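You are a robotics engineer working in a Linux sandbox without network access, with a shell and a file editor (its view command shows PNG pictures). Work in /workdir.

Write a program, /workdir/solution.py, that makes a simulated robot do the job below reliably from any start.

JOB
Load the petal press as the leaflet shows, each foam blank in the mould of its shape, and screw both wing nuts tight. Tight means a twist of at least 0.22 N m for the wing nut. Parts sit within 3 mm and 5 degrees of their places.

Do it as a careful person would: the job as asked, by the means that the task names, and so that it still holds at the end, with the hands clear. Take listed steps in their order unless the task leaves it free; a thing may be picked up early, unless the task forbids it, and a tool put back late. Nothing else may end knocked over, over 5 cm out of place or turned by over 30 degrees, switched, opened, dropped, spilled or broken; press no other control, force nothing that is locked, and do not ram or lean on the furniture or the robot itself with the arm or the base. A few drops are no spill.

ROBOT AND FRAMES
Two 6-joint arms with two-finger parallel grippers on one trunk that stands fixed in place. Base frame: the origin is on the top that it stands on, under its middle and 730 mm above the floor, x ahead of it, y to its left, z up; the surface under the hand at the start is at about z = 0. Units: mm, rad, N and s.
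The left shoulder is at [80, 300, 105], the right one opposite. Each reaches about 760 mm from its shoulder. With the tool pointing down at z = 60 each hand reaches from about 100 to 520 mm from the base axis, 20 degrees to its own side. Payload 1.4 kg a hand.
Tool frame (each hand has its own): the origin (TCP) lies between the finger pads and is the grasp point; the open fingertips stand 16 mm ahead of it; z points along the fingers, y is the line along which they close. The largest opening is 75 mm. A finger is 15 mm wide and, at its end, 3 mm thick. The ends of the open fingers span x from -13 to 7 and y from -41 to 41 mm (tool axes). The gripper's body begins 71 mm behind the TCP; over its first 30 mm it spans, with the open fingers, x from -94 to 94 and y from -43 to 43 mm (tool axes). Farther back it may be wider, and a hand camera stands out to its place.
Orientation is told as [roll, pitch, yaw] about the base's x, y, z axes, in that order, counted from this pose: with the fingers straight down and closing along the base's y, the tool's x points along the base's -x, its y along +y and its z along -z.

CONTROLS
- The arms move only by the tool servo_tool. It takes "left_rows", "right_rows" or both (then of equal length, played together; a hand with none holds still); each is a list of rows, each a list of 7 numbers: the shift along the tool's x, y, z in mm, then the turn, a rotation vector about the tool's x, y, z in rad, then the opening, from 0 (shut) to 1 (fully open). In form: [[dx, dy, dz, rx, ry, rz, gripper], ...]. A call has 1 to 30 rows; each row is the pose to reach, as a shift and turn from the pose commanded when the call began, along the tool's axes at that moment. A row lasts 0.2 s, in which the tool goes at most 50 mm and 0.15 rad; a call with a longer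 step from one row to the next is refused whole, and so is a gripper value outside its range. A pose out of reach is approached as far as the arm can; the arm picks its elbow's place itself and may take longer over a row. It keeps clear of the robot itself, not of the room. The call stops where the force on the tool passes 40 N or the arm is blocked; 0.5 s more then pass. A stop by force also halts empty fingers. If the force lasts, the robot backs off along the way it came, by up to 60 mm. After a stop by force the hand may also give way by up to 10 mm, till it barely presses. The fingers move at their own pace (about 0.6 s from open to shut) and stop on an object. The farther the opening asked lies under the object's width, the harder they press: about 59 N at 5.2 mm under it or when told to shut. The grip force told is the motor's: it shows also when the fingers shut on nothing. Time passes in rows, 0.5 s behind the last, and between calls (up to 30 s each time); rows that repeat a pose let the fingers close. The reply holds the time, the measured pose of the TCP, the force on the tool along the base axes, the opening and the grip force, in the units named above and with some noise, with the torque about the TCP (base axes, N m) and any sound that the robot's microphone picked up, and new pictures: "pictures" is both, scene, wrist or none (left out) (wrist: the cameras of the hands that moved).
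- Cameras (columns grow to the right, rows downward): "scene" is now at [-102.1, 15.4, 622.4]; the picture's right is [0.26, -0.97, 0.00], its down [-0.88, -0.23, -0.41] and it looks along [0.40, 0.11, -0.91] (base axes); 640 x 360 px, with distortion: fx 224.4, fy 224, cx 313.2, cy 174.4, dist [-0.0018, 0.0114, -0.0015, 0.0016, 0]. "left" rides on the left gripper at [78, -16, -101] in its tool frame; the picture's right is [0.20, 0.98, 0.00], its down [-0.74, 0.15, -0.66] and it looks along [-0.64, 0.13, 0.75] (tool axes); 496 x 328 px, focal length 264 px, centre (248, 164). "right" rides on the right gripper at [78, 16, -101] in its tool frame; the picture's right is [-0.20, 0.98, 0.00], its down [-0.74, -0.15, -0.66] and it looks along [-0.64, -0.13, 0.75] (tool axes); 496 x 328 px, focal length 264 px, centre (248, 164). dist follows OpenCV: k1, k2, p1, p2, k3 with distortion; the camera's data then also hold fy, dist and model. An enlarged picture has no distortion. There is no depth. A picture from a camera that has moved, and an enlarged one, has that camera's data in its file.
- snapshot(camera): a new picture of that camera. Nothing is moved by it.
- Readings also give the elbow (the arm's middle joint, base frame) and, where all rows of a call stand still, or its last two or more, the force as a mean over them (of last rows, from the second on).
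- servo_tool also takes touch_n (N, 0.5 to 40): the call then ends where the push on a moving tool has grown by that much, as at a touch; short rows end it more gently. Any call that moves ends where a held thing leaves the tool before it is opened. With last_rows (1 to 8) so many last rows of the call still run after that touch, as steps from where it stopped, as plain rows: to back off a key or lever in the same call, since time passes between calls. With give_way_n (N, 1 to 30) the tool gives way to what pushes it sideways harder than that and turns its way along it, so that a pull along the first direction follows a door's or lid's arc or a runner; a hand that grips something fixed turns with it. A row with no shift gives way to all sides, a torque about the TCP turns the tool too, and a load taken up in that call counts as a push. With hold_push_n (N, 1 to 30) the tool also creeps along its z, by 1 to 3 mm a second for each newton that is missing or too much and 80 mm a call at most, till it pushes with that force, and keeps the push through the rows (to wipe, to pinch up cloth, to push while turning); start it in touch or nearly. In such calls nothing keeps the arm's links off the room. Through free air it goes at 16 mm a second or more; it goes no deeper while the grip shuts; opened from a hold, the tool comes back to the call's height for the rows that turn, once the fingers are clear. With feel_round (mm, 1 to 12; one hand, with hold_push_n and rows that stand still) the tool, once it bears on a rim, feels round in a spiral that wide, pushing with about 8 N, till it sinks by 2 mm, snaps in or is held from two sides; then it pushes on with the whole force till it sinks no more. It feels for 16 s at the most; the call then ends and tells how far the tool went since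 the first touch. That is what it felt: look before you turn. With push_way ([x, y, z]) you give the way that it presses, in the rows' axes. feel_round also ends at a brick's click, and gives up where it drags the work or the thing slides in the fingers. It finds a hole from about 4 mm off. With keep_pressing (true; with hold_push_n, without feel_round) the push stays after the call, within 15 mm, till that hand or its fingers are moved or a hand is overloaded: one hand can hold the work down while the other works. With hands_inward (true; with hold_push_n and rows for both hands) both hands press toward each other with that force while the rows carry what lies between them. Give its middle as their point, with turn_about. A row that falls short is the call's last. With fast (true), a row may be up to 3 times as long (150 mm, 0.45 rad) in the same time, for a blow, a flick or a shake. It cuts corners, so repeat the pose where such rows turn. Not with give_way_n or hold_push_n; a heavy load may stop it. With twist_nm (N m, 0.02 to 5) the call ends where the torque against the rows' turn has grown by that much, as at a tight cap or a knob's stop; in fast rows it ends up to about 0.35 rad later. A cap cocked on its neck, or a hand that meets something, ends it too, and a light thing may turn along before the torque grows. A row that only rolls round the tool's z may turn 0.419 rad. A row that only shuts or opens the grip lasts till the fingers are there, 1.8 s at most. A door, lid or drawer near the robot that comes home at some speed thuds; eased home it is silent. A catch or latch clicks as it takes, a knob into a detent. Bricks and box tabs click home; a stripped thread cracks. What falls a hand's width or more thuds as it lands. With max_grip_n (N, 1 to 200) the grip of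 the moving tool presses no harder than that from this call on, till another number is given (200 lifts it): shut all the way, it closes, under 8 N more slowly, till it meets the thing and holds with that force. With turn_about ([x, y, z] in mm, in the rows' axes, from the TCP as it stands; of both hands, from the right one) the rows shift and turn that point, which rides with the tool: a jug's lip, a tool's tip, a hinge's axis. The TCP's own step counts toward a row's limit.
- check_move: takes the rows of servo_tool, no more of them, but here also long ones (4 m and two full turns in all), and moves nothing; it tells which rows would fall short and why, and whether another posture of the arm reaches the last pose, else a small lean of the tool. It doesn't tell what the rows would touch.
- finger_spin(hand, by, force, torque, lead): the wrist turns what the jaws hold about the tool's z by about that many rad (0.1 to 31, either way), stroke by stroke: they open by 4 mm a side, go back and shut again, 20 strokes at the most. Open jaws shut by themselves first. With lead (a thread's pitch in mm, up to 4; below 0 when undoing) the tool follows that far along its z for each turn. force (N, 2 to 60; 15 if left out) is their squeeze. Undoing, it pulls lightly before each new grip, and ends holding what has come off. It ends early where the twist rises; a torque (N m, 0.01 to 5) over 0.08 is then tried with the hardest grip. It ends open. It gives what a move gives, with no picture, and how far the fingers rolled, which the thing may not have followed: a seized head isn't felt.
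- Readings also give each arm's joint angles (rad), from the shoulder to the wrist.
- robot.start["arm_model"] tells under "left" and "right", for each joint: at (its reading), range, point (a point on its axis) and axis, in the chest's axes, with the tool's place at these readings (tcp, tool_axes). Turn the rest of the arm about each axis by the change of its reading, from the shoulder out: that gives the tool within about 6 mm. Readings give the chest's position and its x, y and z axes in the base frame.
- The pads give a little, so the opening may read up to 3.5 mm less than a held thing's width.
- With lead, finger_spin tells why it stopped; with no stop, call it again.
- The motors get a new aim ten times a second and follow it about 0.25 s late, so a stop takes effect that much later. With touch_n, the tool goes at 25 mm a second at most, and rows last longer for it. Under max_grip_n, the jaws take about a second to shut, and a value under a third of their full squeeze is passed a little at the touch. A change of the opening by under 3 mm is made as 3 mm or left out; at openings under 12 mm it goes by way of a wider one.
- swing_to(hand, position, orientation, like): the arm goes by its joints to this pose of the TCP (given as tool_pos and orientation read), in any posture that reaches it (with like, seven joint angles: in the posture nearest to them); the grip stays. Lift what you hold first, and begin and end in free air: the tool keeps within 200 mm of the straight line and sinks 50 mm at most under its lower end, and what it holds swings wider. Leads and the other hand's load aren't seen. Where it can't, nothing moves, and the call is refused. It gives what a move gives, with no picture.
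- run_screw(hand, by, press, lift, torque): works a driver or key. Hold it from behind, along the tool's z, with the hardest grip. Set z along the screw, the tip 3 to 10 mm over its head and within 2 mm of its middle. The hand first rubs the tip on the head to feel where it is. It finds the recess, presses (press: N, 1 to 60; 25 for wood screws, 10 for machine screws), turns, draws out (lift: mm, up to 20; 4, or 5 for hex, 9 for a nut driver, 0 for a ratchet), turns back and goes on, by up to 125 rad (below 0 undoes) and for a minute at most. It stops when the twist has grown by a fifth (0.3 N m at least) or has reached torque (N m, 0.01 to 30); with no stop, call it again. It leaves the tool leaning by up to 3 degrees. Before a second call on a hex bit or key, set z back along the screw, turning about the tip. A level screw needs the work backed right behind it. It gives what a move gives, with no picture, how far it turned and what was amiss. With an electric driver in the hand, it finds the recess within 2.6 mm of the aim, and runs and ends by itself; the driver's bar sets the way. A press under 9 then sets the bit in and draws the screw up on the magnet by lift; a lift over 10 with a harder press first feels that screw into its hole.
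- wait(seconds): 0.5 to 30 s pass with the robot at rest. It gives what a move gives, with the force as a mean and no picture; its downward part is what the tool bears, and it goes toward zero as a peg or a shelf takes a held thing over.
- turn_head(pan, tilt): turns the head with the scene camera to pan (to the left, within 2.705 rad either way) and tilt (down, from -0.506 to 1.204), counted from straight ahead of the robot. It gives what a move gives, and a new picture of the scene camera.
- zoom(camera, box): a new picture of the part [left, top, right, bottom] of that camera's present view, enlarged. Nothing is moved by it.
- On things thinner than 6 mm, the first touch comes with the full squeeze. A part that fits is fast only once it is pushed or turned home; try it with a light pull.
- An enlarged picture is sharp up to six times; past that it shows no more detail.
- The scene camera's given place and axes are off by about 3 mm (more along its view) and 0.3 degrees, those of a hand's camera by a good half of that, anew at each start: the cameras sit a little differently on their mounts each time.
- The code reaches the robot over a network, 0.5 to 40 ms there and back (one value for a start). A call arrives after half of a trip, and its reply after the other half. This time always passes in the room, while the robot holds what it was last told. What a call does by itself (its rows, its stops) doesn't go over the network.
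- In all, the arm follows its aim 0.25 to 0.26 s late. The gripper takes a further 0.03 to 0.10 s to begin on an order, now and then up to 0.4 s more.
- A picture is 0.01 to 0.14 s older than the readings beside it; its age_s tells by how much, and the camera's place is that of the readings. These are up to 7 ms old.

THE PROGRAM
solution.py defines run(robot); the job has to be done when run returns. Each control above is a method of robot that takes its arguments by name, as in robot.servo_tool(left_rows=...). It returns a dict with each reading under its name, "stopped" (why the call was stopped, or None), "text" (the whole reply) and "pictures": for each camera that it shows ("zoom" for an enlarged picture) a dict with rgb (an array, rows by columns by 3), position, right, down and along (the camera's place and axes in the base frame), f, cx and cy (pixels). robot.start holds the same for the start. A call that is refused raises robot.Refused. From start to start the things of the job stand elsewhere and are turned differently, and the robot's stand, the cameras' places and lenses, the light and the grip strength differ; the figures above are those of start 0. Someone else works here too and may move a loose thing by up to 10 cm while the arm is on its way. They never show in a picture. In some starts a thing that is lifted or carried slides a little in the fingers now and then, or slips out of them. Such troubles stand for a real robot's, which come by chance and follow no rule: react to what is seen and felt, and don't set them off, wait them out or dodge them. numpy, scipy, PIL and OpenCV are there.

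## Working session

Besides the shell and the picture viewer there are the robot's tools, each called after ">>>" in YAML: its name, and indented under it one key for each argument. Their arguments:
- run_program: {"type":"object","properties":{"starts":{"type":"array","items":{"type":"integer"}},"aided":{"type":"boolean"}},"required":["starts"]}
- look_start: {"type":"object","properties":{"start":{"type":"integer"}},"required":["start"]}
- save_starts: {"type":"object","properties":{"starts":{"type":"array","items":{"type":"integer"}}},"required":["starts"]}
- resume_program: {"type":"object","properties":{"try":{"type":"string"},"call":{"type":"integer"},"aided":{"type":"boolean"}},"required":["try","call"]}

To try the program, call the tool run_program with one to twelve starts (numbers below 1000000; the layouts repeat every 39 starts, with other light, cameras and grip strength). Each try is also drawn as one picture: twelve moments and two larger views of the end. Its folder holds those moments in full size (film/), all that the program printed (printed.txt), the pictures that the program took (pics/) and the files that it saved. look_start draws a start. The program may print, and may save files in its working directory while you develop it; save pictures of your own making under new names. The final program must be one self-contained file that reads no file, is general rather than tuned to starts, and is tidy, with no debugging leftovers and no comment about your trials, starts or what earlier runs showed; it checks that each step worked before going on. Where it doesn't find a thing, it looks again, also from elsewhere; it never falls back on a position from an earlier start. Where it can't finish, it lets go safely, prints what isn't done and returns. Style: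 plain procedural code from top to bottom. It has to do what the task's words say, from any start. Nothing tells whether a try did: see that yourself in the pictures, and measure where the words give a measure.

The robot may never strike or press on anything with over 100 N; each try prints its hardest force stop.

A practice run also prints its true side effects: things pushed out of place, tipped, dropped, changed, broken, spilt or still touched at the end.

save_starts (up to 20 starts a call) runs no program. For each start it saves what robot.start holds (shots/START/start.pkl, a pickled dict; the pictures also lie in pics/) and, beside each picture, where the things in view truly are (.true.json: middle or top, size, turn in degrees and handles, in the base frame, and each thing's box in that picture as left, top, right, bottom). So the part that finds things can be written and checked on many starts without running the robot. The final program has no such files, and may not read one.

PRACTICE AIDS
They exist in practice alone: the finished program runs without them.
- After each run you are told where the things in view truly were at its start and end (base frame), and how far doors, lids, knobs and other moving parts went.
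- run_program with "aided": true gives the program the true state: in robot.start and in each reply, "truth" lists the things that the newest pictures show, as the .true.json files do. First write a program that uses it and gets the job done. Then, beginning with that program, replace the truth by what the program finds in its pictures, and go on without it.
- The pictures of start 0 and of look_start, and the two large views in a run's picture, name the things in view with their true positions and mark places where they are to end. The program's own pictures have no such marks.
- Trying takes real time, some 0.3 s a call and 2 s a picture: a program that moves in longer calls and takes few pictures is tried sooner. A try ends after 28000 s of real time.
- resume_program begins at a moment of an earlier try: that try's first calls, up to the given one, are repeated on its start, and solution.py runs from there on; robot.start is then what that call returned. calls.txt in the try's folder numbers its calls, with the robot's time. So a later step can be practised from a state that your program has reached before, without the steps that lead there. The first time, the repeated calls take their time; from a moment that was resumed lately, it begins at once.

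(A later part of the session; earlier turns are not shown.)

View /workdir/pics/m.png

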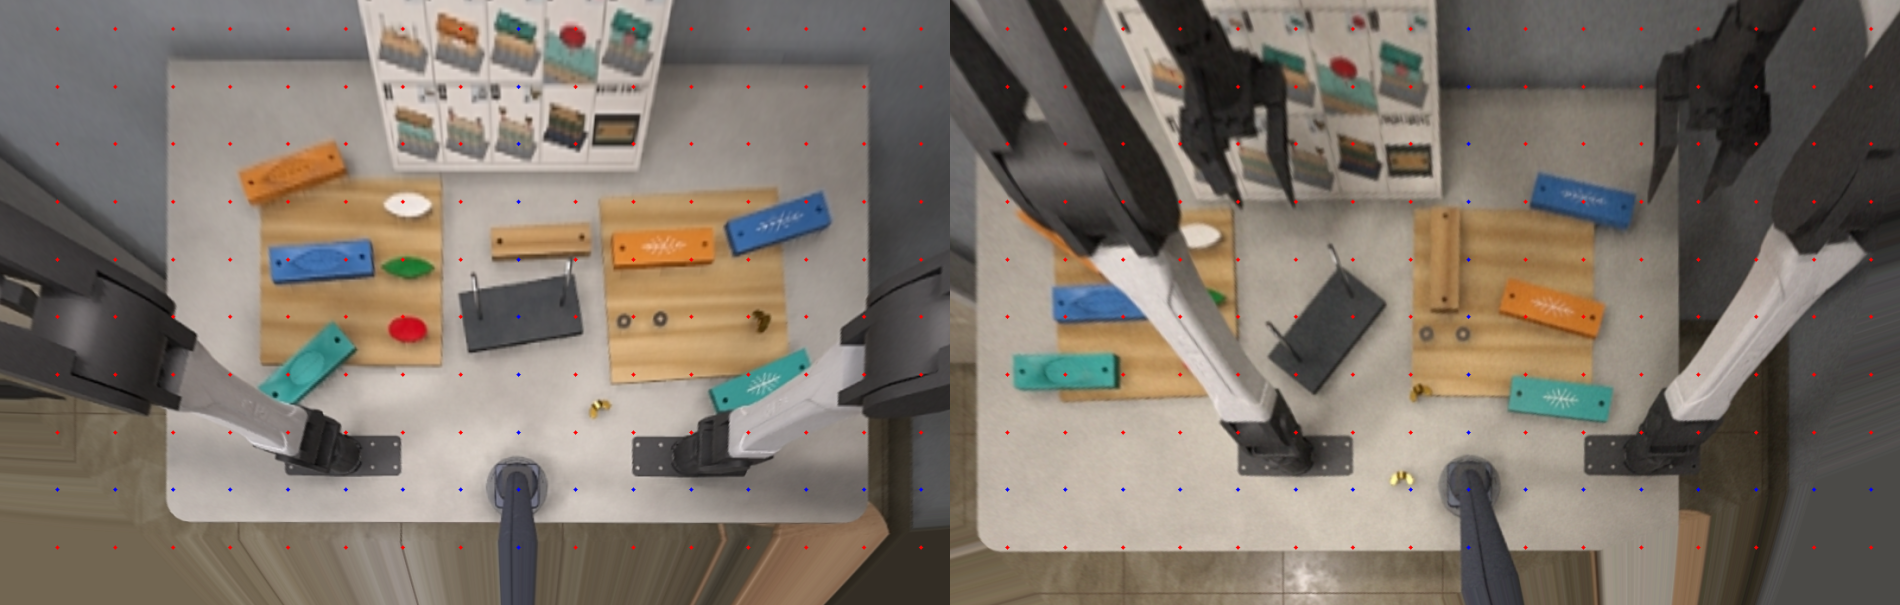

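```bash
cd /workdir; ls; echo; cat src/kin0.py; cat src/fit0.py; cat src/mot0.py
```

```text
cal5.pkl
exp.py
mont.py
pics
runs
shots
solution.py
src
start0
t1.py
t2.py
t3.py
t4.py
t5.py
t6.py
t7.py
t8.py
t9.py

import numpy as np, cv2, pickle
from scipy.spatial.transform import Rotation
from types import SimpleNamespace
np.set_printoptions(precision=2,suppress=True,linewidth=170)
DOWN=np.diag([-1.,1.,-1.])
def rot(v): return cv2.Rodrigues(np.asarray(v,float))[0]
def rotvec(R): return Rotation.from_matrix(R).as_rotvec()
def pose(p,R=np.eye(3)):
    T=np.eye(4); T[:3,:3]=R; T[:3,3]=p; return T
def inv(T): return pose(-T[:3,:3].T@T[:3,3],T[:3,:3].T)
def rpy(o): return Rotation.from_euler('xyz',o).as_matrix()@DOWN
def to_rpy(R): return [float(a) for a in Rotation.from_matrix(R@DOWN).as_euler('xyz')]
def arm_of(start,hand):
    m=start['arm_model'][hand]; k=[0,1,3,4,5,6]; c=np.array(start['chest position'])
    ax=np.array(m['axis'])[k]; ax/=np.linalg.norm(ax,axis=1)[:,None]
    u,_,vt=np.linalg.svd(np.array(m['tool_axes']).T)
    return SimpleNamespace(at=np.array(m['at'])[k],lo=np.array(m['range'])[k,0],hi=np.array(m['range'])[k,1],pt=np.array(m['point'])[k]+c,ax=ax,M=pose(np.array(m['tcp'])+c,u@vt))
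def fk(a,q,full=False):
    T=np.eye(4); P=[];A=[]
    for i in range(6):
        P.append(T[:3,:3]@a.pt[i]+T[:3,3]); A.append(T[:3,:3]@a.ax[i])
        R=rot(a.ax[i]*(q[i]-a.at[i])); T=T@pose(a.pt[i]-R@a.pt[i],R)
    T=T@a.M
    return (T,np.array(P),np.array(A)) if full else T
def ik(a,T,q0,n=60):
    q=np.array(q0,float)
    for _ in range(n):
        F,P,A=fk(a,q,True)
        e=np.r_[T[:3,3]-F[:3,3],200*rotvec(T[:3,:3]@F[:3,:3].T)]
        if np.abs(e).max()<0.02: break
        J=np.vstack([np.cross(A,F[:3,3]-P).T,200*A.T])
        d=np.linalg.solve(J.T@J+25*np.eye(6),J.T@e); d*=min(1,0.4/np.abs(d).max())
        q=np.clip(q+d,a.lo,a.hi)
    return q,np.abs(e).max()
def cam_T(p): return pose(p['position'],np.array([p['right'],p['down'],p['along']]).T)
def proj(p,X):
    d=np.asarray(X,float)-p['position']; z=d@p['along']
    x=(d@p['right'])/z; y=(d@p['down'])/z
    if 'dist' in p:
        k1,k2,p1,p2,k3=p['dist']; r=x*x+y*y; g=1+k1*r+k2*r*r+k3*r**3
        x,y=x*g+2*p1*x*y+p2*(r+2*x*x),y*g+p1*(r+2*y*y)+2*p2*x*y
    return np.stack([p['cx']+p['f']*x,p['cy']+p.get('fy',p['f'])*y],-1)
def ray(p,uv):
    uv=np.asarray(uv,float)
    d=((uv[...,:1]-p['cx'])/p['f'])*p['right']+((uv[...,1:]-p['cy'])/p.get('fy',p['f']))*p['down']+p['along']
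    return d/np.linalg.norm(d,axis=-1,keepdims=True)
def on_z(p,uv,z):
    d=ray(p,uv); return p['position']+d*((z-p['position'][2])/d[...,2:])
def tool(r,h): return pose(r[h+'_tool_pos'],rpy(r[h+'_orientation']))
def joints(r,h): return np.array(r[h+'_joint angles'])[[0,1,3,4,5,6]]
from scipy.spatial import ConvexHull
def apply(T,X): return np.asarray(X,float)@T[:3,:3].T+T[:3,3]
def ring(r,n=24,c=(0,0)):
    a=np.arange(n)*2*np.pi/n; return np.c_[c[0]+r*np.cos(a),c[1]+r*np.sin(a)]
def rect(l,w): return np.array([[1,1],[-1,1],[-1,-1],[1,-1]])*[l/2,w/2]
def prism(outline,z0,z1): return np.array([[x,y,z] for x,y in outline for z in (z0,z1)])
def solid(V,step=3.):
    """A convex solid: its planes, and points along its edges with their tangent and the two faces' normals."""
    V=np.asarray(V,float); h=ConvexHull(V); rows=[]
    for f,(tri,nb) in enumerate(zip(h.simplices,h.neighbors)):
        for k,g in enumerate(nb):
            n1,n2=h.equations[f,:3],h.equations[g,:3]
            if g<f or n1@n2>0.9999: continue
            a,b=V[np.delete(tri,k)]; L=np.linalg.norm(b-a); m=max(1,int(round(L/step)))
            rows+=[[*(a+(b-a)*(i+.5)/m),*((b-a)/L),*n1,*n2] for i in range(m)]
    return SimpleNamespace(planes=np.unique(h.equations.round(6),axis=0),edges=np.array(rows),V=V)
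def hole(x,z,r,n=20):
    a=np.arange(n)*2*np.pi/n; c,s,o=np.cos(a),np.sin(a),np.zeros(n)
    return np.c_[x+r*c,r*s,z+o,-s,c,o,o,o,1+o,-c,-s,o]
def shape(solids,holes=()):
    E=np.vstack([s.edges for s in solids]+list(holes))
    return SimpleNamespace(solids=solids,edges=E,is_hole=np.arange(len(E))>=sum(len(s.edges) for s in solids))
def hidden(solids,eye,P,margin=-0.3):
    out=np.zeros(len(P),bool)
    for s in solids:
        a=s.planes[:,:3]@eye+s.planes[:,3]-margin; b=P@s.planes[:,:3].T+s.planes[:,3]-margin
        with np.errstate(divide='ignore',invalid='ignore'): t=a/(a-b)
        enter=np.where((a>0)&(b<=0),t,0).max(1); leave=np.where((a<=0)&(b>0),t,1).min(1)
        out|=~((a>0)&(b>0)).any(1)&(enter<leave)
    return out
def outline(sh,T,pic,blockers=()):
    eye=apply(inv(T),pic['position']); E=sh.edges; v=eye-E[:,:3]
    f1=(v*E[:,6:9]).sum(1)>0; f2=(v*E[:,9:12]).sum(1)>0
    sharp=(E[:,6:9]*E[:,9:12]).sum(1)<0.5
    k=np.flatnonzero((f1!=f2)|(f1&sharp)); k=k[~hidden(sh.solids,eye,E[k,:3])]
    for solids,B in blockers:
        k=k[~hidden(solids,apply(inv(B),pic['position']),apply(inv(B)@T,E[k,:3]),0.5)]
    P=apply(T,E[k,:3]); k,P=[x[(P-pic['position'])@pic['along']>20] for x in (k,P)]
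    uv=proj(pic,P); t=proj(pic,P+0.1*E[k,3:6]@T[:3,:3].T)-uv
    n=np.c_[t[:,1],-t[:,0]]/np.maximum(np.linalg.norm(t,axis=1),1e-9)[:,None]
    o=proj(pic,P+0.1*(E[k,6:9]+E[k,9:12])@T[:3,:3].T)-uv; n*=np.where((n*o).sum(1)<0,-1,1)[:,None]
    H,W=pic['rgb'].shape[:2]; ok=(uv>3).all(1)&(uv<[W-3,H-3]).all(1)
    return k[ok],P[ok],uv[ok],n[ok],(f1!=f2)[k][ok]
def sample(img,uv):
    m=(uv-0.5).astype(np.float32).reshape(len(uv),-1,2)
    return cv2.remap(img,m[...,0],m[...,1],cv2.INTER_LINEAR,borderMode=cv2.BORDER_REPLICATE)
def smooth(pic):
    if 'soft' not in pic: pic['soft']=cv2.GaussianBlur(pic['rgb'].astype(np.float32),(0,0),0.7)
    return pic['soft']
def find_edges(pic,uv,n,reach):
    s=np.arange(-np.ceil(reach)-1.5,np.ceil(reach)+1.51,0.5); t=np.c_[-n[:,1],n[:,0]]
    line=uv[:,None]+s[None,:,None]*n[:,None]
    c=sum(sample(smooth(pic),line+d*t[:,None]) for d in(-1.,0.,1.))/3
    g=np.linalg.norm(c[:,2:]-c[:,:-2],axis=2); s=s[1:-1]
    peak=(g[:,1:-1]>=g[:,:-2])&(g[:,1:-1]>g[:,2:])
    like=peak*np.sqrt(g[:,1:-1])*np.exp(-0.5*(s[1:-1]/(0.7*reach))**2)*(g[:,1:-1]>2)
    j=like.argmax(1)+1; i=np.arange(len(j)); a,b,d=g[i,j-1],g[i,j],g[i,j+1]
    off=s[j]+0.25*np.clip((a-d)/np.minimum(a-2*b+d,-1e-6),-1,1)
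    return off,(like.max(1)>0)*b*b/(b*b+36)
def nudge(T,d): return pose(T[:3,3]+d[:3],rot(d[3:])@T[:3,:3])
def fit(sh,T,pics,sigma,reaches=(10,7,5,3,2,1.5,1.5),blockers=()):
    T0=T; W=np.diag(1/np.array(sigma,float)**2)
    for reach in reaches:
        J=[];e=[];w=[]
        for pic in pics:
            k,P,uv,n,sil=outline(sh,T,pic,blockers)
            if len(k)<5: continue
            off,q=find_edges(pic,uv,n,reach)
            G=np.stack([((proj(pic,P+0.1*a)-uv)*n).sum(1)*10 for a in np.eye(3)],1)
            J.append(np.c_[G,np.cross(P-T[:3,3],G)]); e.append(off); w.append(q*np.where(sil,1,.5))
        if not J: return T,0,None
        J,e,w=np.vstack(J),np.concatenate(e),np.concatenate(w)
        d0=np.r_[T[:3,3]-T0[:3,3],rotvec(T[:3,:3]@T0[:3,:3].T)]; d=np.zeros(6)
        for sc in np.geomspace(reach,max(0.5,reach/5),5):
            u=w/(1+((e-J@d)/sc)**2)**2; H=(J.T*u)@J
            d=np.linalg.solve(H+W,(J.T*u)@e-W@d0)
        T=nudge(T,d)
    r=e-J@d
    return T,float(np.mean(w*(np.abs(r)<1))),H
def draw(pic,items,scale=1,blockers=()):
    im=cv2.resize(pic['rgb'],None,fx=scale,fy=scale,interpolation=cv2.INTER_CUBIC)
    for sh,T in items:
        k,P,uv,n,sil=outline(sh,T,pic,blockers)
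        for (u,v),s in zip(uv*scale,sil): im[int(v),int(u)]=(0,255,0) if s else (255,0,255)
    return im
S=SimpleNamespace()
def init(robot):
    S.robot=robot; S.r=robot.start; S.arm={h:arm_of(S.r,h) for h in('left','right')}
    S.cmd={h:tool(S.r,h) for h in S.arm}; S.qc={h:joints(S.r,h) for h in S.arm}; S.grip={'left':1.,'right':1.}
def send(h,qs,**kw):
    a=S.arm[h]
    for i in range(0,len(qs),16):
        I=inv(S.cmd[h]); Ts=[fk(a,q) for q in qs[i:i+16]]
        rows=[[float(x) for x in (*(I@T)[:3,3],*rotvec((I@T)[:3,:3]),S.grip[h])] for T in Ts]
        S.r=S.robot.servo_tool(**{h+'_rows':rows},**kw); S.cmd[h]=Ts[-1]; S.qc[h]=qs[i:i+16][-1]
        if S.r['stopped']: print('STOP',S.r['stopped']); break
    return S.r
def jmove(h,q,hold=0,grip=None,speed=1,**kw):
    if grip is not None: S.grip[h]=grip
    a=S.arm[h]; q0=S.qc[h]; Ts=[fk(a,q0+(q-q0)*s) for s in np.linspace(0,1,21)]
    n=max(max(np.linalg.norm(A[:3,3]-B[:3,3])/45,np.linalg.norm(rotvec(A[:3,:3].T@B[:3,:3]))/.135) for A,B in zip(Ts,Ts[1:]))
    n=int(max(1,np.ceil(n*20/speed)))
    return send(h,[q0+(q-q0)*(i+1)/n for i in range(n)]+[q]*hold,**kw)
def move(h,T,**kw):
    q,e=ik(S.arm[h],T,S.arm[h].at); assert e<1,e
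    return jmove(h,q,**kw)
def qread(h): return ik(S.arm[h],tool(S.r,h),joints(S.r,h))[0]
def err(h,T):
    M=tool(S.r,h); return np.r_[T[:3,3]-M[:3,3],np.degrees(rotvec(T[:3,:3]@M[:3,:3].T))]
def swing(h,T):
    S.r=S.robot.swing_to(hand=h,position=[float(x) for x in T[:3,3]],orientation=to_rpy(T[:3,:3])); S.cmd[h]=T; S.qc[h]=ik(S.arm[h],T,joints(S.r,h))[0]
```

View /workdir/start0/pics/000_scene.png

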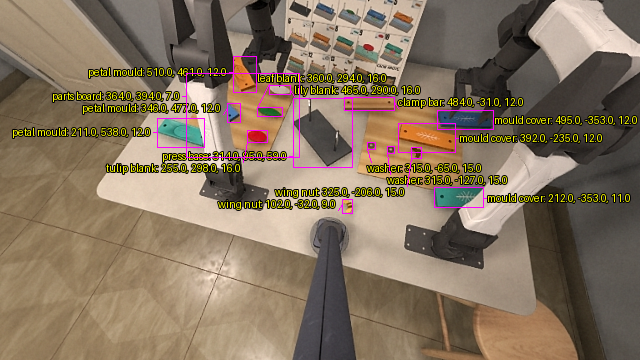

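```bash
cd /workdir; ls shots/0 shots/0/pics; python3 - <<'E'
import json,glob
for s in range(20):
    th={}
    L=[]
    for f in sorted(glob.glob(f'shots/{s}/**/*.true.json',recursive=True)):
        d=json.load(open(f))
        d=d if isinstance(d,list) else d.get('things',d)
        for t in d:
            k=(t['name'],tuple(round(x) for x in t['centre']))
            th[k]=t
    print('==',s)
    print('; '.join(f"{k[0].split()[0][:5]}{k[0].split()[-1][:5] if ' ' in k[0] else ''}{k[1]}y{t.get('yaw')}t{t.get('tilt')}" for k,t in sorted(th.items())))
E
cat shots/0/pics/000_scene.true.json | head -60; nproc
```

```text
shots/0:
pics
start.pkl

shots/0/pics:
000_left.json
000_left.png
000_left.true.json
000_right.json
000_right.png
000_right.true.json
000_scene.json
000_scene.png
000_scene.true.json
== 0
clampbar(484, -31, 12)y-79.0t4; leafblank(360, 294, 16)y-92.0t0; lilyblank(465, 290, 16)y-92.0t0; mouldcover(212, -353, 11)y104.0t11; mouldcover(392, -235, 12)y88.0t0; mouldcover(495, -353, 12)y-76.0t4; partsboard(364, 394, 7)y-92.0t0; petalmould(211, 538, 12)y86.0t0; petalmould(346, 477, 12)y58.0t0; petalmould(510, 461, 12)y-139.0t0; pressbase(314, 95, 59)y49.0t0; tulipblank(255, 298, 16)y-92.0t0; washe(315, -127, 15)y90.0t0; washe(315, -65, 15)y90.0t0; wingnut(102, -32, 9)y-149.0t90; wingnut(325, -206, 15)y-149.0t90
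== 1
clampbar(425, -40, 7)y-87.0t0; leafblank(375, 185, 16)y-90.0t0; lilyblank(480, 185, 16)y-90.0t0; mouldcover(181, -419, 10)y-67.0t5; mouldcover(412, -248, 12)y93.0t0; mouldcover(455, -445, 12)y108.0t0; partsboard(375, 285, 7)y-90.0t0; petalmould(205, 355, 11)y130.0t4; petalmould(385, 331, 12)y95.0t0; petalmould(536, 380, 12)y-69.0t6; pressbase(302, -7, 59)y-80.0t0; tulipblank(270, 185, 16)y-90.0t0; washe(286, -181, 15)y94.0t0; washe(290, -243, 15)y94.0t0; wingnut(141, -141, 9)y-57.0t90; wingnut(288, -415, 15)y-166.0t90
== 2
clampbar(440, 67, 13)y16.0t0; leafblank(351, 458, 16)y-89.0t0; leafl(643, 245, 133)y-90.0t0; lilyblank(456, 460, 16)y-89.0t0; mouldcover(270, -107, 12)y-90.0t0; mouldcover(375, -107, 12)y-90.0t0; mouldcover(506, -91, 12)y158.0t0; partsboard(375, -45, 7)y-90.0t0; petalmould(149, 598, 10)y67.0t3; petalmould(354, 649, 12)y-55.0t0; petalmould(502, 634, 12)y-60.0t0; pressbase(385, 252, 59)y-48.0t0; washe(315, 23, 15)y90.0t0; washe(315, 85, 15)y90.0t0; wingnut(118, 12, 9)y3.0t90; wingnut(242, 94, 15)y-13.0t90
== 3
clampbar(408, 73, 13)y58.0t0; leafblank(356, 428, 16)y-91.0t0; leafl(644, 266, 133)y-90.0t0; lilyblank(461, 426, 16)y-91.0t0; mouldcover(270, -107, 12)y-90.0t0; mouldcover(362, -141, 12)y-105.0t0; mouldcover(541, -157, 11)y107.0t6; partsboard(358, 528, 7)y-91.0t0; petalmould(221, 621, 12)y122.0t0; petalmould(359, 590, 12)y-91.0t0; petalmould(484, 668, 12)y137.0t0; pressbase(299, 285, 59)y10.0t0; washe(315, 23, 15)y90.0t0; washe(315, 85, 15)y90.0t0; wingnut(117, 52, 9)y34.0t90; wingnut(251, 63, 15)y-6.0t90
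== 4
clampbar(471, 80, 13)y77.0t4; leafblank(351, 404, 16)y-92.0t0; lilyblank(456, 401, 16)y-92.0t0; mouldcover(208, -162, 12)y161.0t4; mouldcover(368, -144, 12)y-88.0t0; mouldcover(535, -169, 12)y-133.0t4; partsboard(354, 504, 7)y-92.0t0; partsboard(366, -82, 7)y-88.0t0; petalmould(164, 605, 10)y-155.0t3; petalmould(356, 566, 12)y-92.0t0; petalmould(492, 570, 12)y36.0t0; pressbase(274, 211, 59)y147.0t0; washe(302, 47, 15)y92.0t0; washe(304, -15, 15)y92.0t0; wingnut(211, 17, 14)y87.0t90; wingnut(264, -53, 14)y121.0t90
== 5
clampbar(440, 5, 13)y0.0t0; leafblank(354, 389, 16)y-93.0t0; lilyblank(459, 383, 16)y-93.0t0; mouldcover(202, -201, 11)y-101.0t6; mouldcover(353, -195, 12)y57.0t0; mouldcover(526, -174, 12)y-169.0t0; partsboard(360, 489, 7)y-93.0t0; petalmould(208, 572, 12)y-93.0t0; petalmould(364, 551, 12)y-93.0t0; petalmould(508, 588, 12)y-68.0t0; pressbase(402, 188, 59)y120.0t0; tulipblank(250, 395, 16)y-93.0t0; washe(315, -27, 15)y90.0t0; washe(315, 35, 15)y90.0t0; wingnut(91, -64, 9)y168.0t90; wingnut(142, 45, 9)y57.0t90
== 6
clampbar(437, 99, 7)y-1.0t0; leafblank(375, 385, 16)y-90.0t0; lilyblank(480, 385, 16)y-90.0t0; mouldcover(198, -51, 11)y-159.0t3; mouldcover(364, -141, 12)y105.0t0; mouldcover(506, -212, 12)y-96.0t0; partsboard(375, 485, 7)y-90.0t0; petalmould(205, 590, 11)y-146.0t4; petalmould(359, 550, 12)y-99.0t0; petalmould(544, 520, 11)y-3.0t4; pressbase(317, 214, 59)y173.0t0; tulipblank(270, 385, 16)y-90.0t0; washe(315, -27, 15)y90.0t0; washe(315, 35, 15)y90.0t0; wingnut(59, -96, 9)y-56.0t90; wingnut(240, 72, 8)y111.0t90
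== 7
clampbar(440, 5, 13)y0.0t0; leafblank(375, 385, 16)y-90.0t0; lilyblank(480, 385, 16)y-90.0t0; mouldcover(232, -146, 12)y33.0t0; mouldcover(370, -142, 12)y83.0t0; mouldcover(491, -184, 12)y-79.0t0; partsboard(375, 485, 7)y-90.0t0; petalmould(208, 518, 12)y59.0t5; petalmould(362, 647, 12)y-120.0t4; petalmould(539, 504, 12)y-178.0t4; pressbase(400, 187, 59)y106.0t0; tulipblank(270, 385, 16)y-90.0t0; washe(315, -27, 15)y90.0t0; washe(315, 35, 15)y90.0t0; wingnut(160, 34, 9)y-135.0t90; wingnut(232, -44, 15)y-36.0t90
== 8
clampbar(410, 58, 11)y95.0t3; leafblank(295, 347, 16)y-93.0t0; lilyblank(400, 343, 16)y-93.0t0; mouldcover(154, -242, 10)y92.0t9; mouldcover(325, -207, 12)y-90.0t0; mouldcover(487, -219, 12)y169.0t4; partsboard(325, -145, 7)y-90.0t0; petalmould(116, 538, 10)y45.0t3; petalmould(302, 509, 12)y-93.0t0; petalmould(410, 573, 12)y-79.0t0; pressbase(259, 135, 59)y-83.0t0; tulipblank(190, 352, 16)y-93.0t0; washe(265, -77, 15)y90.0t0; washe(265, -15, 15)y90.0t0; wingnut(91, -12, 9)y-157.0t90; wingnut(210, -100, 15)y73.0t90
== 9
clampbar(385, 99, 13)y3.0t0; leafblank(294, 427, 16)y-96.0t0; leafl(593, 245, 133)y-90.0t0; lilyblank(399, 417, 16)y-96.0t0; mouldcover(188, -178, 12)y88.0t0; mouldcover(325, -107, 12)y-90.0t0; mouldcover(435, -72, 12)y82.0t0; petalmould(19, 483, 6)y-108.0t0; petalmould(341, 639, 12)y87.0t0; petalmould(415, 578, 12)y-96.0t0; pressbase(287, 242, 59)y166.0t0; tulipblank(190, 437, 16)y-96.0t0; washe(265, 23, 15)y90.0t0; washe(265, 85, 15)y90.0t0; wingnut(137, 59, 9)y9.0t90; wingnut(255, -63, 15)y-134.0t90
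== 10
clampbar(467, 62, 13)y87.0t4; leafblank(349, 378, 16)y-93.0t0; lilyblank(454, 373, 16)y-93.0t0; mouldcover(201, -192, 11)y-149.0t3; mouldcover(361, -252, 12)y102.0t4; mouldcover(544, -172, 11)y-116.0t5; partsboard(353, 478, 7)y-93.0t0; petalmould(243, 621, 12)y-63.0t0; petalmould(356, 540, 12)y-93.0t0; petalmould(508, 554, 12)y-87.0t0; pressbase(273, 203, 59)y25.0t0; tulipblank(244, 383, 16)y-93.0t0; washe(315, -27, 15)y90.0t0; washe(315, 35, 15)y90.0t0; wingnut(125, 67, 9)y-93.0t90; wingnut(261, -55, 15)y-14.0t90
== 11
clampbar(428, -19, 13)y-2.0t0; leafblank(372, 367, 16)y-89.0t0; lilyblank(477, 368, 16)y-89.0t0; mouldcover(173, -175, 11)y-31.0t3; mouldcover(347, -264, 12)y89.0t0; mouldcover(486, -252, 12)y-157.0t0; partsboard(371, 467, 7)y-89.0t0; petalmould(269, 571, 12)y72.0t0; petalmould(381, 521, 12)y89.0t0; petalmould(474, 570, 12)y106.0t0; pressbase(386, 194, 59)y-145.0t0; tulipblank(267, 366, 16)y-89.0t0; washe(302, -47, 15)y88.0t0; washe(304, 15, 15)y88.0t0; wingnut(114, 42, 9)y108.0t90; wingnut(299, -107, 15)y-121.0t90
== 12
clampbar(440, 55, 13)y0.0t0; leafblank(374, 434, 16)y-90.0t0; lilyblank(479, 435, 16)y-90.0t0; mouldcover(237, -134, 12)y-62.0t0; mouldcover(375, -107, 12)y-90.0t0; mouldcover(456, -116, 12)y85.0t0; partsboard(373, 534, 7)y-90.0t0; petalmould(201, 619, 11)y-31.0t3; petalmould(373, 596, 12)y-90.0t0; petalmould(532, 566, 12)y-42.0t0; pressbase(394, 256, 59)y163.0t0; tulipblank(269, 434, 16)y-90.0t0; washe(315, 23, 15)y90.0t0; washe(315, 85, 15)y90.0t0; wingnut(149, 76, 9)y-180.0t90; wingnut(226, -3, 15)y-127.0t90
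== 13
clampbar(387, 40, 13)y-1.0t0; leafblank(323, 455, 16)y-88.0t0; leafl(596, 256, 133)y-90.0t0; lilyblank(428, 459, 16)y-88.0t0; mouldcover(152, -155, 11)y-97.0t8; mouldcover(305, -141, 12)y-105.0t0; mouldcover(489, -194, 11)y76.0t6; partsboard(320, -59, 7)y-91.0t0; petalmould(201, 684, 12)y91.0t0; petalmould(317, 617, 12)y-88.0t0; petalmould(436, 678, 12)y55.0t0; pressbase(272, 242, 59)y-39.0t0; washe(261, 9, 15)y89.0t0; washe(262, 71, 15)y89.0t0; wingnut(19, 114, 9)y-89.0t90; wingnut(163, 82, 15)y-68.0t90
== 14
clampbar(419, 14, 13)y-121.0t0; leafblank(339, 400, 16)y-94.0t0; lilyblank(444, 393, 16)y-94.0t0; mouldcover(229, -244, 12)y-112.0t0; mouldcover(340, -170, 12)y-89.0t0; mouldcover(475, -186, 12)y-145.0t0; partsboard(339, -108, 7)y-89.0t0; partsboard(346, 500, 7)y-94.0t0; petalmould(121, 474, 9)y118.0t3; petalmould(353, 590, 12)y120.0t0; petalmould(504, 548, 12)y74.0t0; pressbase(305, 204, 59)y-18.0t0; washe(276, 21, 15)y91.0t0; washe(277, -41, 15)y91.0t0; wingnut(237, 43, 15)y99.0t90; wingnut(263, -108, 15)y-18.0t90
== 15
clampbar(492, -24, 13)y84.0t0; leafblank(375, 385, 16)y-90.0t0; lilyblank(480, 385, 16)y-90.0t0; mouldcover(199, -197, 11)y170.0t3; mouldcover(375, -157, 12)y-90.0t0; mouldcover(489, -217, 12)y-119.0t0; partsboard(375, 485, 7)y-90.0t0; petalmould(109, 491, 6)y116.0t0; petalmould(352, 637, 12)y172.0t0; petalmould(541, 528, 12)y178.0t4; pressbase(315, 201, 59)y40.0t0; tulipblank(270, 385, 16)y-90.0t0; washe(315, -27, 15)y90.0t0; washe(315, 35, 15)y90.0t0; wingnut(171, 35, 9)y53.0t90; wingnut(253, -81, 15)y172.0t90
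== 16
clampbar(440, 5, 13)y0.0t0; leafblank(363, 404, 16)y-92.0t0; lilyblank(468, 400, 16)y-92.0t0; mouldcover(226, -164, 12)y10.0t0; mouldcover(375, -157, 12)y-90.0t0; mouldcover(492, -132, 12)y93.0t0; partsboard(375, -95, 7)y-90.0t0; petalmould(203, 522, 12)y17.0t4; petalmould(354, 636, 12)y78.0t0; petalmould(539, 573, 11)y63.0t5; pressbase(309, 229, 59)y-10.0t0; tulipblank(258, 408, 16)y-92.0t0; washe(315, -27, 15)y90.0t0; washe(315, 35, 15)y90.0t0; wingnut(116, -45, 9)y104.0t90; wingnut(161, 14, 9)y143.0t90
== 17
clampbar(440, -45, 13)y0.0t0; leafblank(345, 341, 16)y-96.0t0; lilyblank(449, 330, 16)y-96.0t0; mouldcover(240, -210, 12)y24.0t0; mouldcover(375, -207, 12)y-90.0t0; mouldcover(505, -279, 12)y-104.0t0; partsboard(356, 440, 7)y-96.0t0; petalmould(180, 495, 11)y168.0t3; petalmould(367, 551, 12)y102.0t0; petalmould(481, 571, 12)y-89.0t0; pressbase(404, 150, 59)y139.0t0; tulipblank(241, 352, 16)y-96.0t0; washe(315, -77, 15)y90.0t0; washe(315, -15, 15)y90.0t0; wingnut(170, -82, 9)y-138.0t90; wingnut(219, 29, 9)y91.0t90
== 18
clampbar(456, 96, 11)y-67.0t3; leafblank(355, 418, 16)y-92.0t0; lilyblank(460, 414, 16)y-92.0t0; mouldcover(195, -104, 11)y-177.0t3; mouldcover(375, -157, 12)y-90.0t0; mouldcover(527, -151, 12)y-29.0t0; partsboard(358, 518, 7)y-92.0t0; petalmould(62, 510, 6)y-120.0t0; petalmould(360, 580, 12)y-92.0t0; petalmould(532, 623, 11)y-106.0t6; pressbase(305, 205, 59)y73.0t0; tulipblank(250, 422, 16)y-92.0t0; washe(315, -27, 15)y90.0t0; washe(315, 35, 15)y90.0t0; wingnut(258, -224, 15)y-168.0t90; wingnut(307, -167, 15)y170.0t90
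== 19
clampbar(477, 76, 12)y92.0t3; leafblank(345, 393, 16)y-97.0t0; lilyblank(450, 381, 16)y-97.0t0; mouldcover(234, -222, 12)y57.0t0; mouldcover(392, -154, 12)y83.0t0; mouldcover(510, -133, 12)y65.0t0; partsboard(357, 492, 7)y-97.0t0; partsboard(375, -95, 7)y-90.0t0; petalmould(229, 528, 12)y156.0t0; petalmould(364, 554, 12)y-97.0t0; petalmould(469, 621, 12)y-88.0t0; pressbase(315, 206, 59)y5.0t0; washe(315, -27, 15)y90.0t0; washe(315, 35, 15)y90.0t0; wingnut(161, -5, 9)y-144.0t90; wingnut(254, 57, 15)y-46.0t90
{"time_s": 0.0, "things": [{"name": "press base", "centre": [314.0, 95.0, 59.0], "size": [200.0, 100.0, 118.0], "yaw": 49.0, "tilt": 0, "foot_top_z": [0.0, 118.0], "box": [293, 98, 352, 167]}, {"name": "petal mould", "centre": [346.0, 477.0, 12.0], "size": [170.0, 56.0, 12.0], "yaw": 58.0, "tilt": 0, "foot_top_z": [6.0, 18.0], "box": [227, 103, 240, 122]}, {"name": "leaf blank", "centre": [360.0, 294.0, 16.0], "size": [89.0, 34.0, 3.0], "yaw": -92.0, "tilt": 0, "foot_top_z": [14.0, 17.0], "box": [257, 107, 282, 116]}, {"name": "mould cover", "centre": [495.0, -353.0, 12.0], "size": [170.0, 56.0, 12.0], "yaw": -76.0, "tilt": 4, "foot_top_z": [0.0, 24.0], "box": [437, 110, 493, 129]}, {"name": "petal mould", "centre": [510.0, 461.0, 12.0], "size": [170.0, 56.0, 12.0], "yaw": -139.0, "tilt": 0, "foot_top_z": [6.0, 18.0], "box": [233, 56, 256, 92]}, {"name": "lily blank", "centre": [465.0, 290.0, 16.0], "size": [81.0, 39.0, 3.0], "yaw": -92.0, "tilt": 0, "foot_top_z": [14.0, 17.0], "box": [269, 85, 290, 94]}, {"name": "mould cover", "centre": [392.0, -235.0, 12.0], "size": [170.0, 56.0, 12.0], "yaw": 88.0, "tilt": 0, "foot_top_z": [6.0, 18.0], "box": [398, 123, 455, 152]}, {"name": "petal mould", "centre": [211.0, 538.0, 12.0], "size": [170.0, 56.0, 12.0], "yaw": 86.0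, "tilt": 0, "foot_top_z": [6.0, 18.0], "box": [157, 118, 204, 147]}, {"name": "tulip blank", "centre": [255.0, 298.0, 16.0], "size": [65.0, 42.0, 3.0], "yaw": -92.0, "tilt": 0, "foot_top_z": [14.0, 17.0], "box": [247, 130, 267, 142]}, {"name": "mould cover", "centre": [212.0, -353.0, 11.0], "size": [170.0, 56.0, 12.0], "yaw": 104.0, "tilt": 11, "foot_top_z": [0.0, 23.0], "box": [434, 187, 483, 207]}, {"name": "clamp bar", "centre": [484.0, -31.0, 12.0], "size": [170.0, 48.0, 14.0], "yaw": -79.0, "tilt": 4, "foot_top_z": [0.0, 25.0], "box": [344, 97, 394, 110]}, {"name": "washer", "centre": [315.0, -65.0, 15.0], "size": [24.0, 24.0, 2.0], "yaw": 90.0, "tilt": 0, "foot_top_z": [14.0, 16.0], "box": [367, 142, 375, 149]}, {"name": "washer", "centre": [315.0, -127.0, 15.0], "size": [24.0, 24.0, 2.0], "yaw": 90.0, "tilt": 0, "foot_top_z": [14.0, 16.0], "box": [387, 146, 394, 153]}, {"name": "wing nut", "centre": [102.0, -32.0, 9.0], "size": [40.0, 17.0, 22.0], "yaw": -149.0, "tilt": 90, "foot_top_z": [0.0, 17.0], "box": [342, 199, 352, 213]}, {"name": "wing nut", "centre": [325.0, -206.0, 15.0], "size": [40.0, 17.0, 22.0], "yaw": -149.0, "tilt": 90, "foot_top_z": [6.0, 23.0], "box": [411, 147, 421, 158]}, {"name": "parts board", "centre": [364.0, 394.0, 7.0], "size": [310.0, 320.0, 14.0], "yaw": -92.0, "tilt": 0, "foot_top_z": [0.0, 14.0], "box": [186, 73, 299, 157]}]}2
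```

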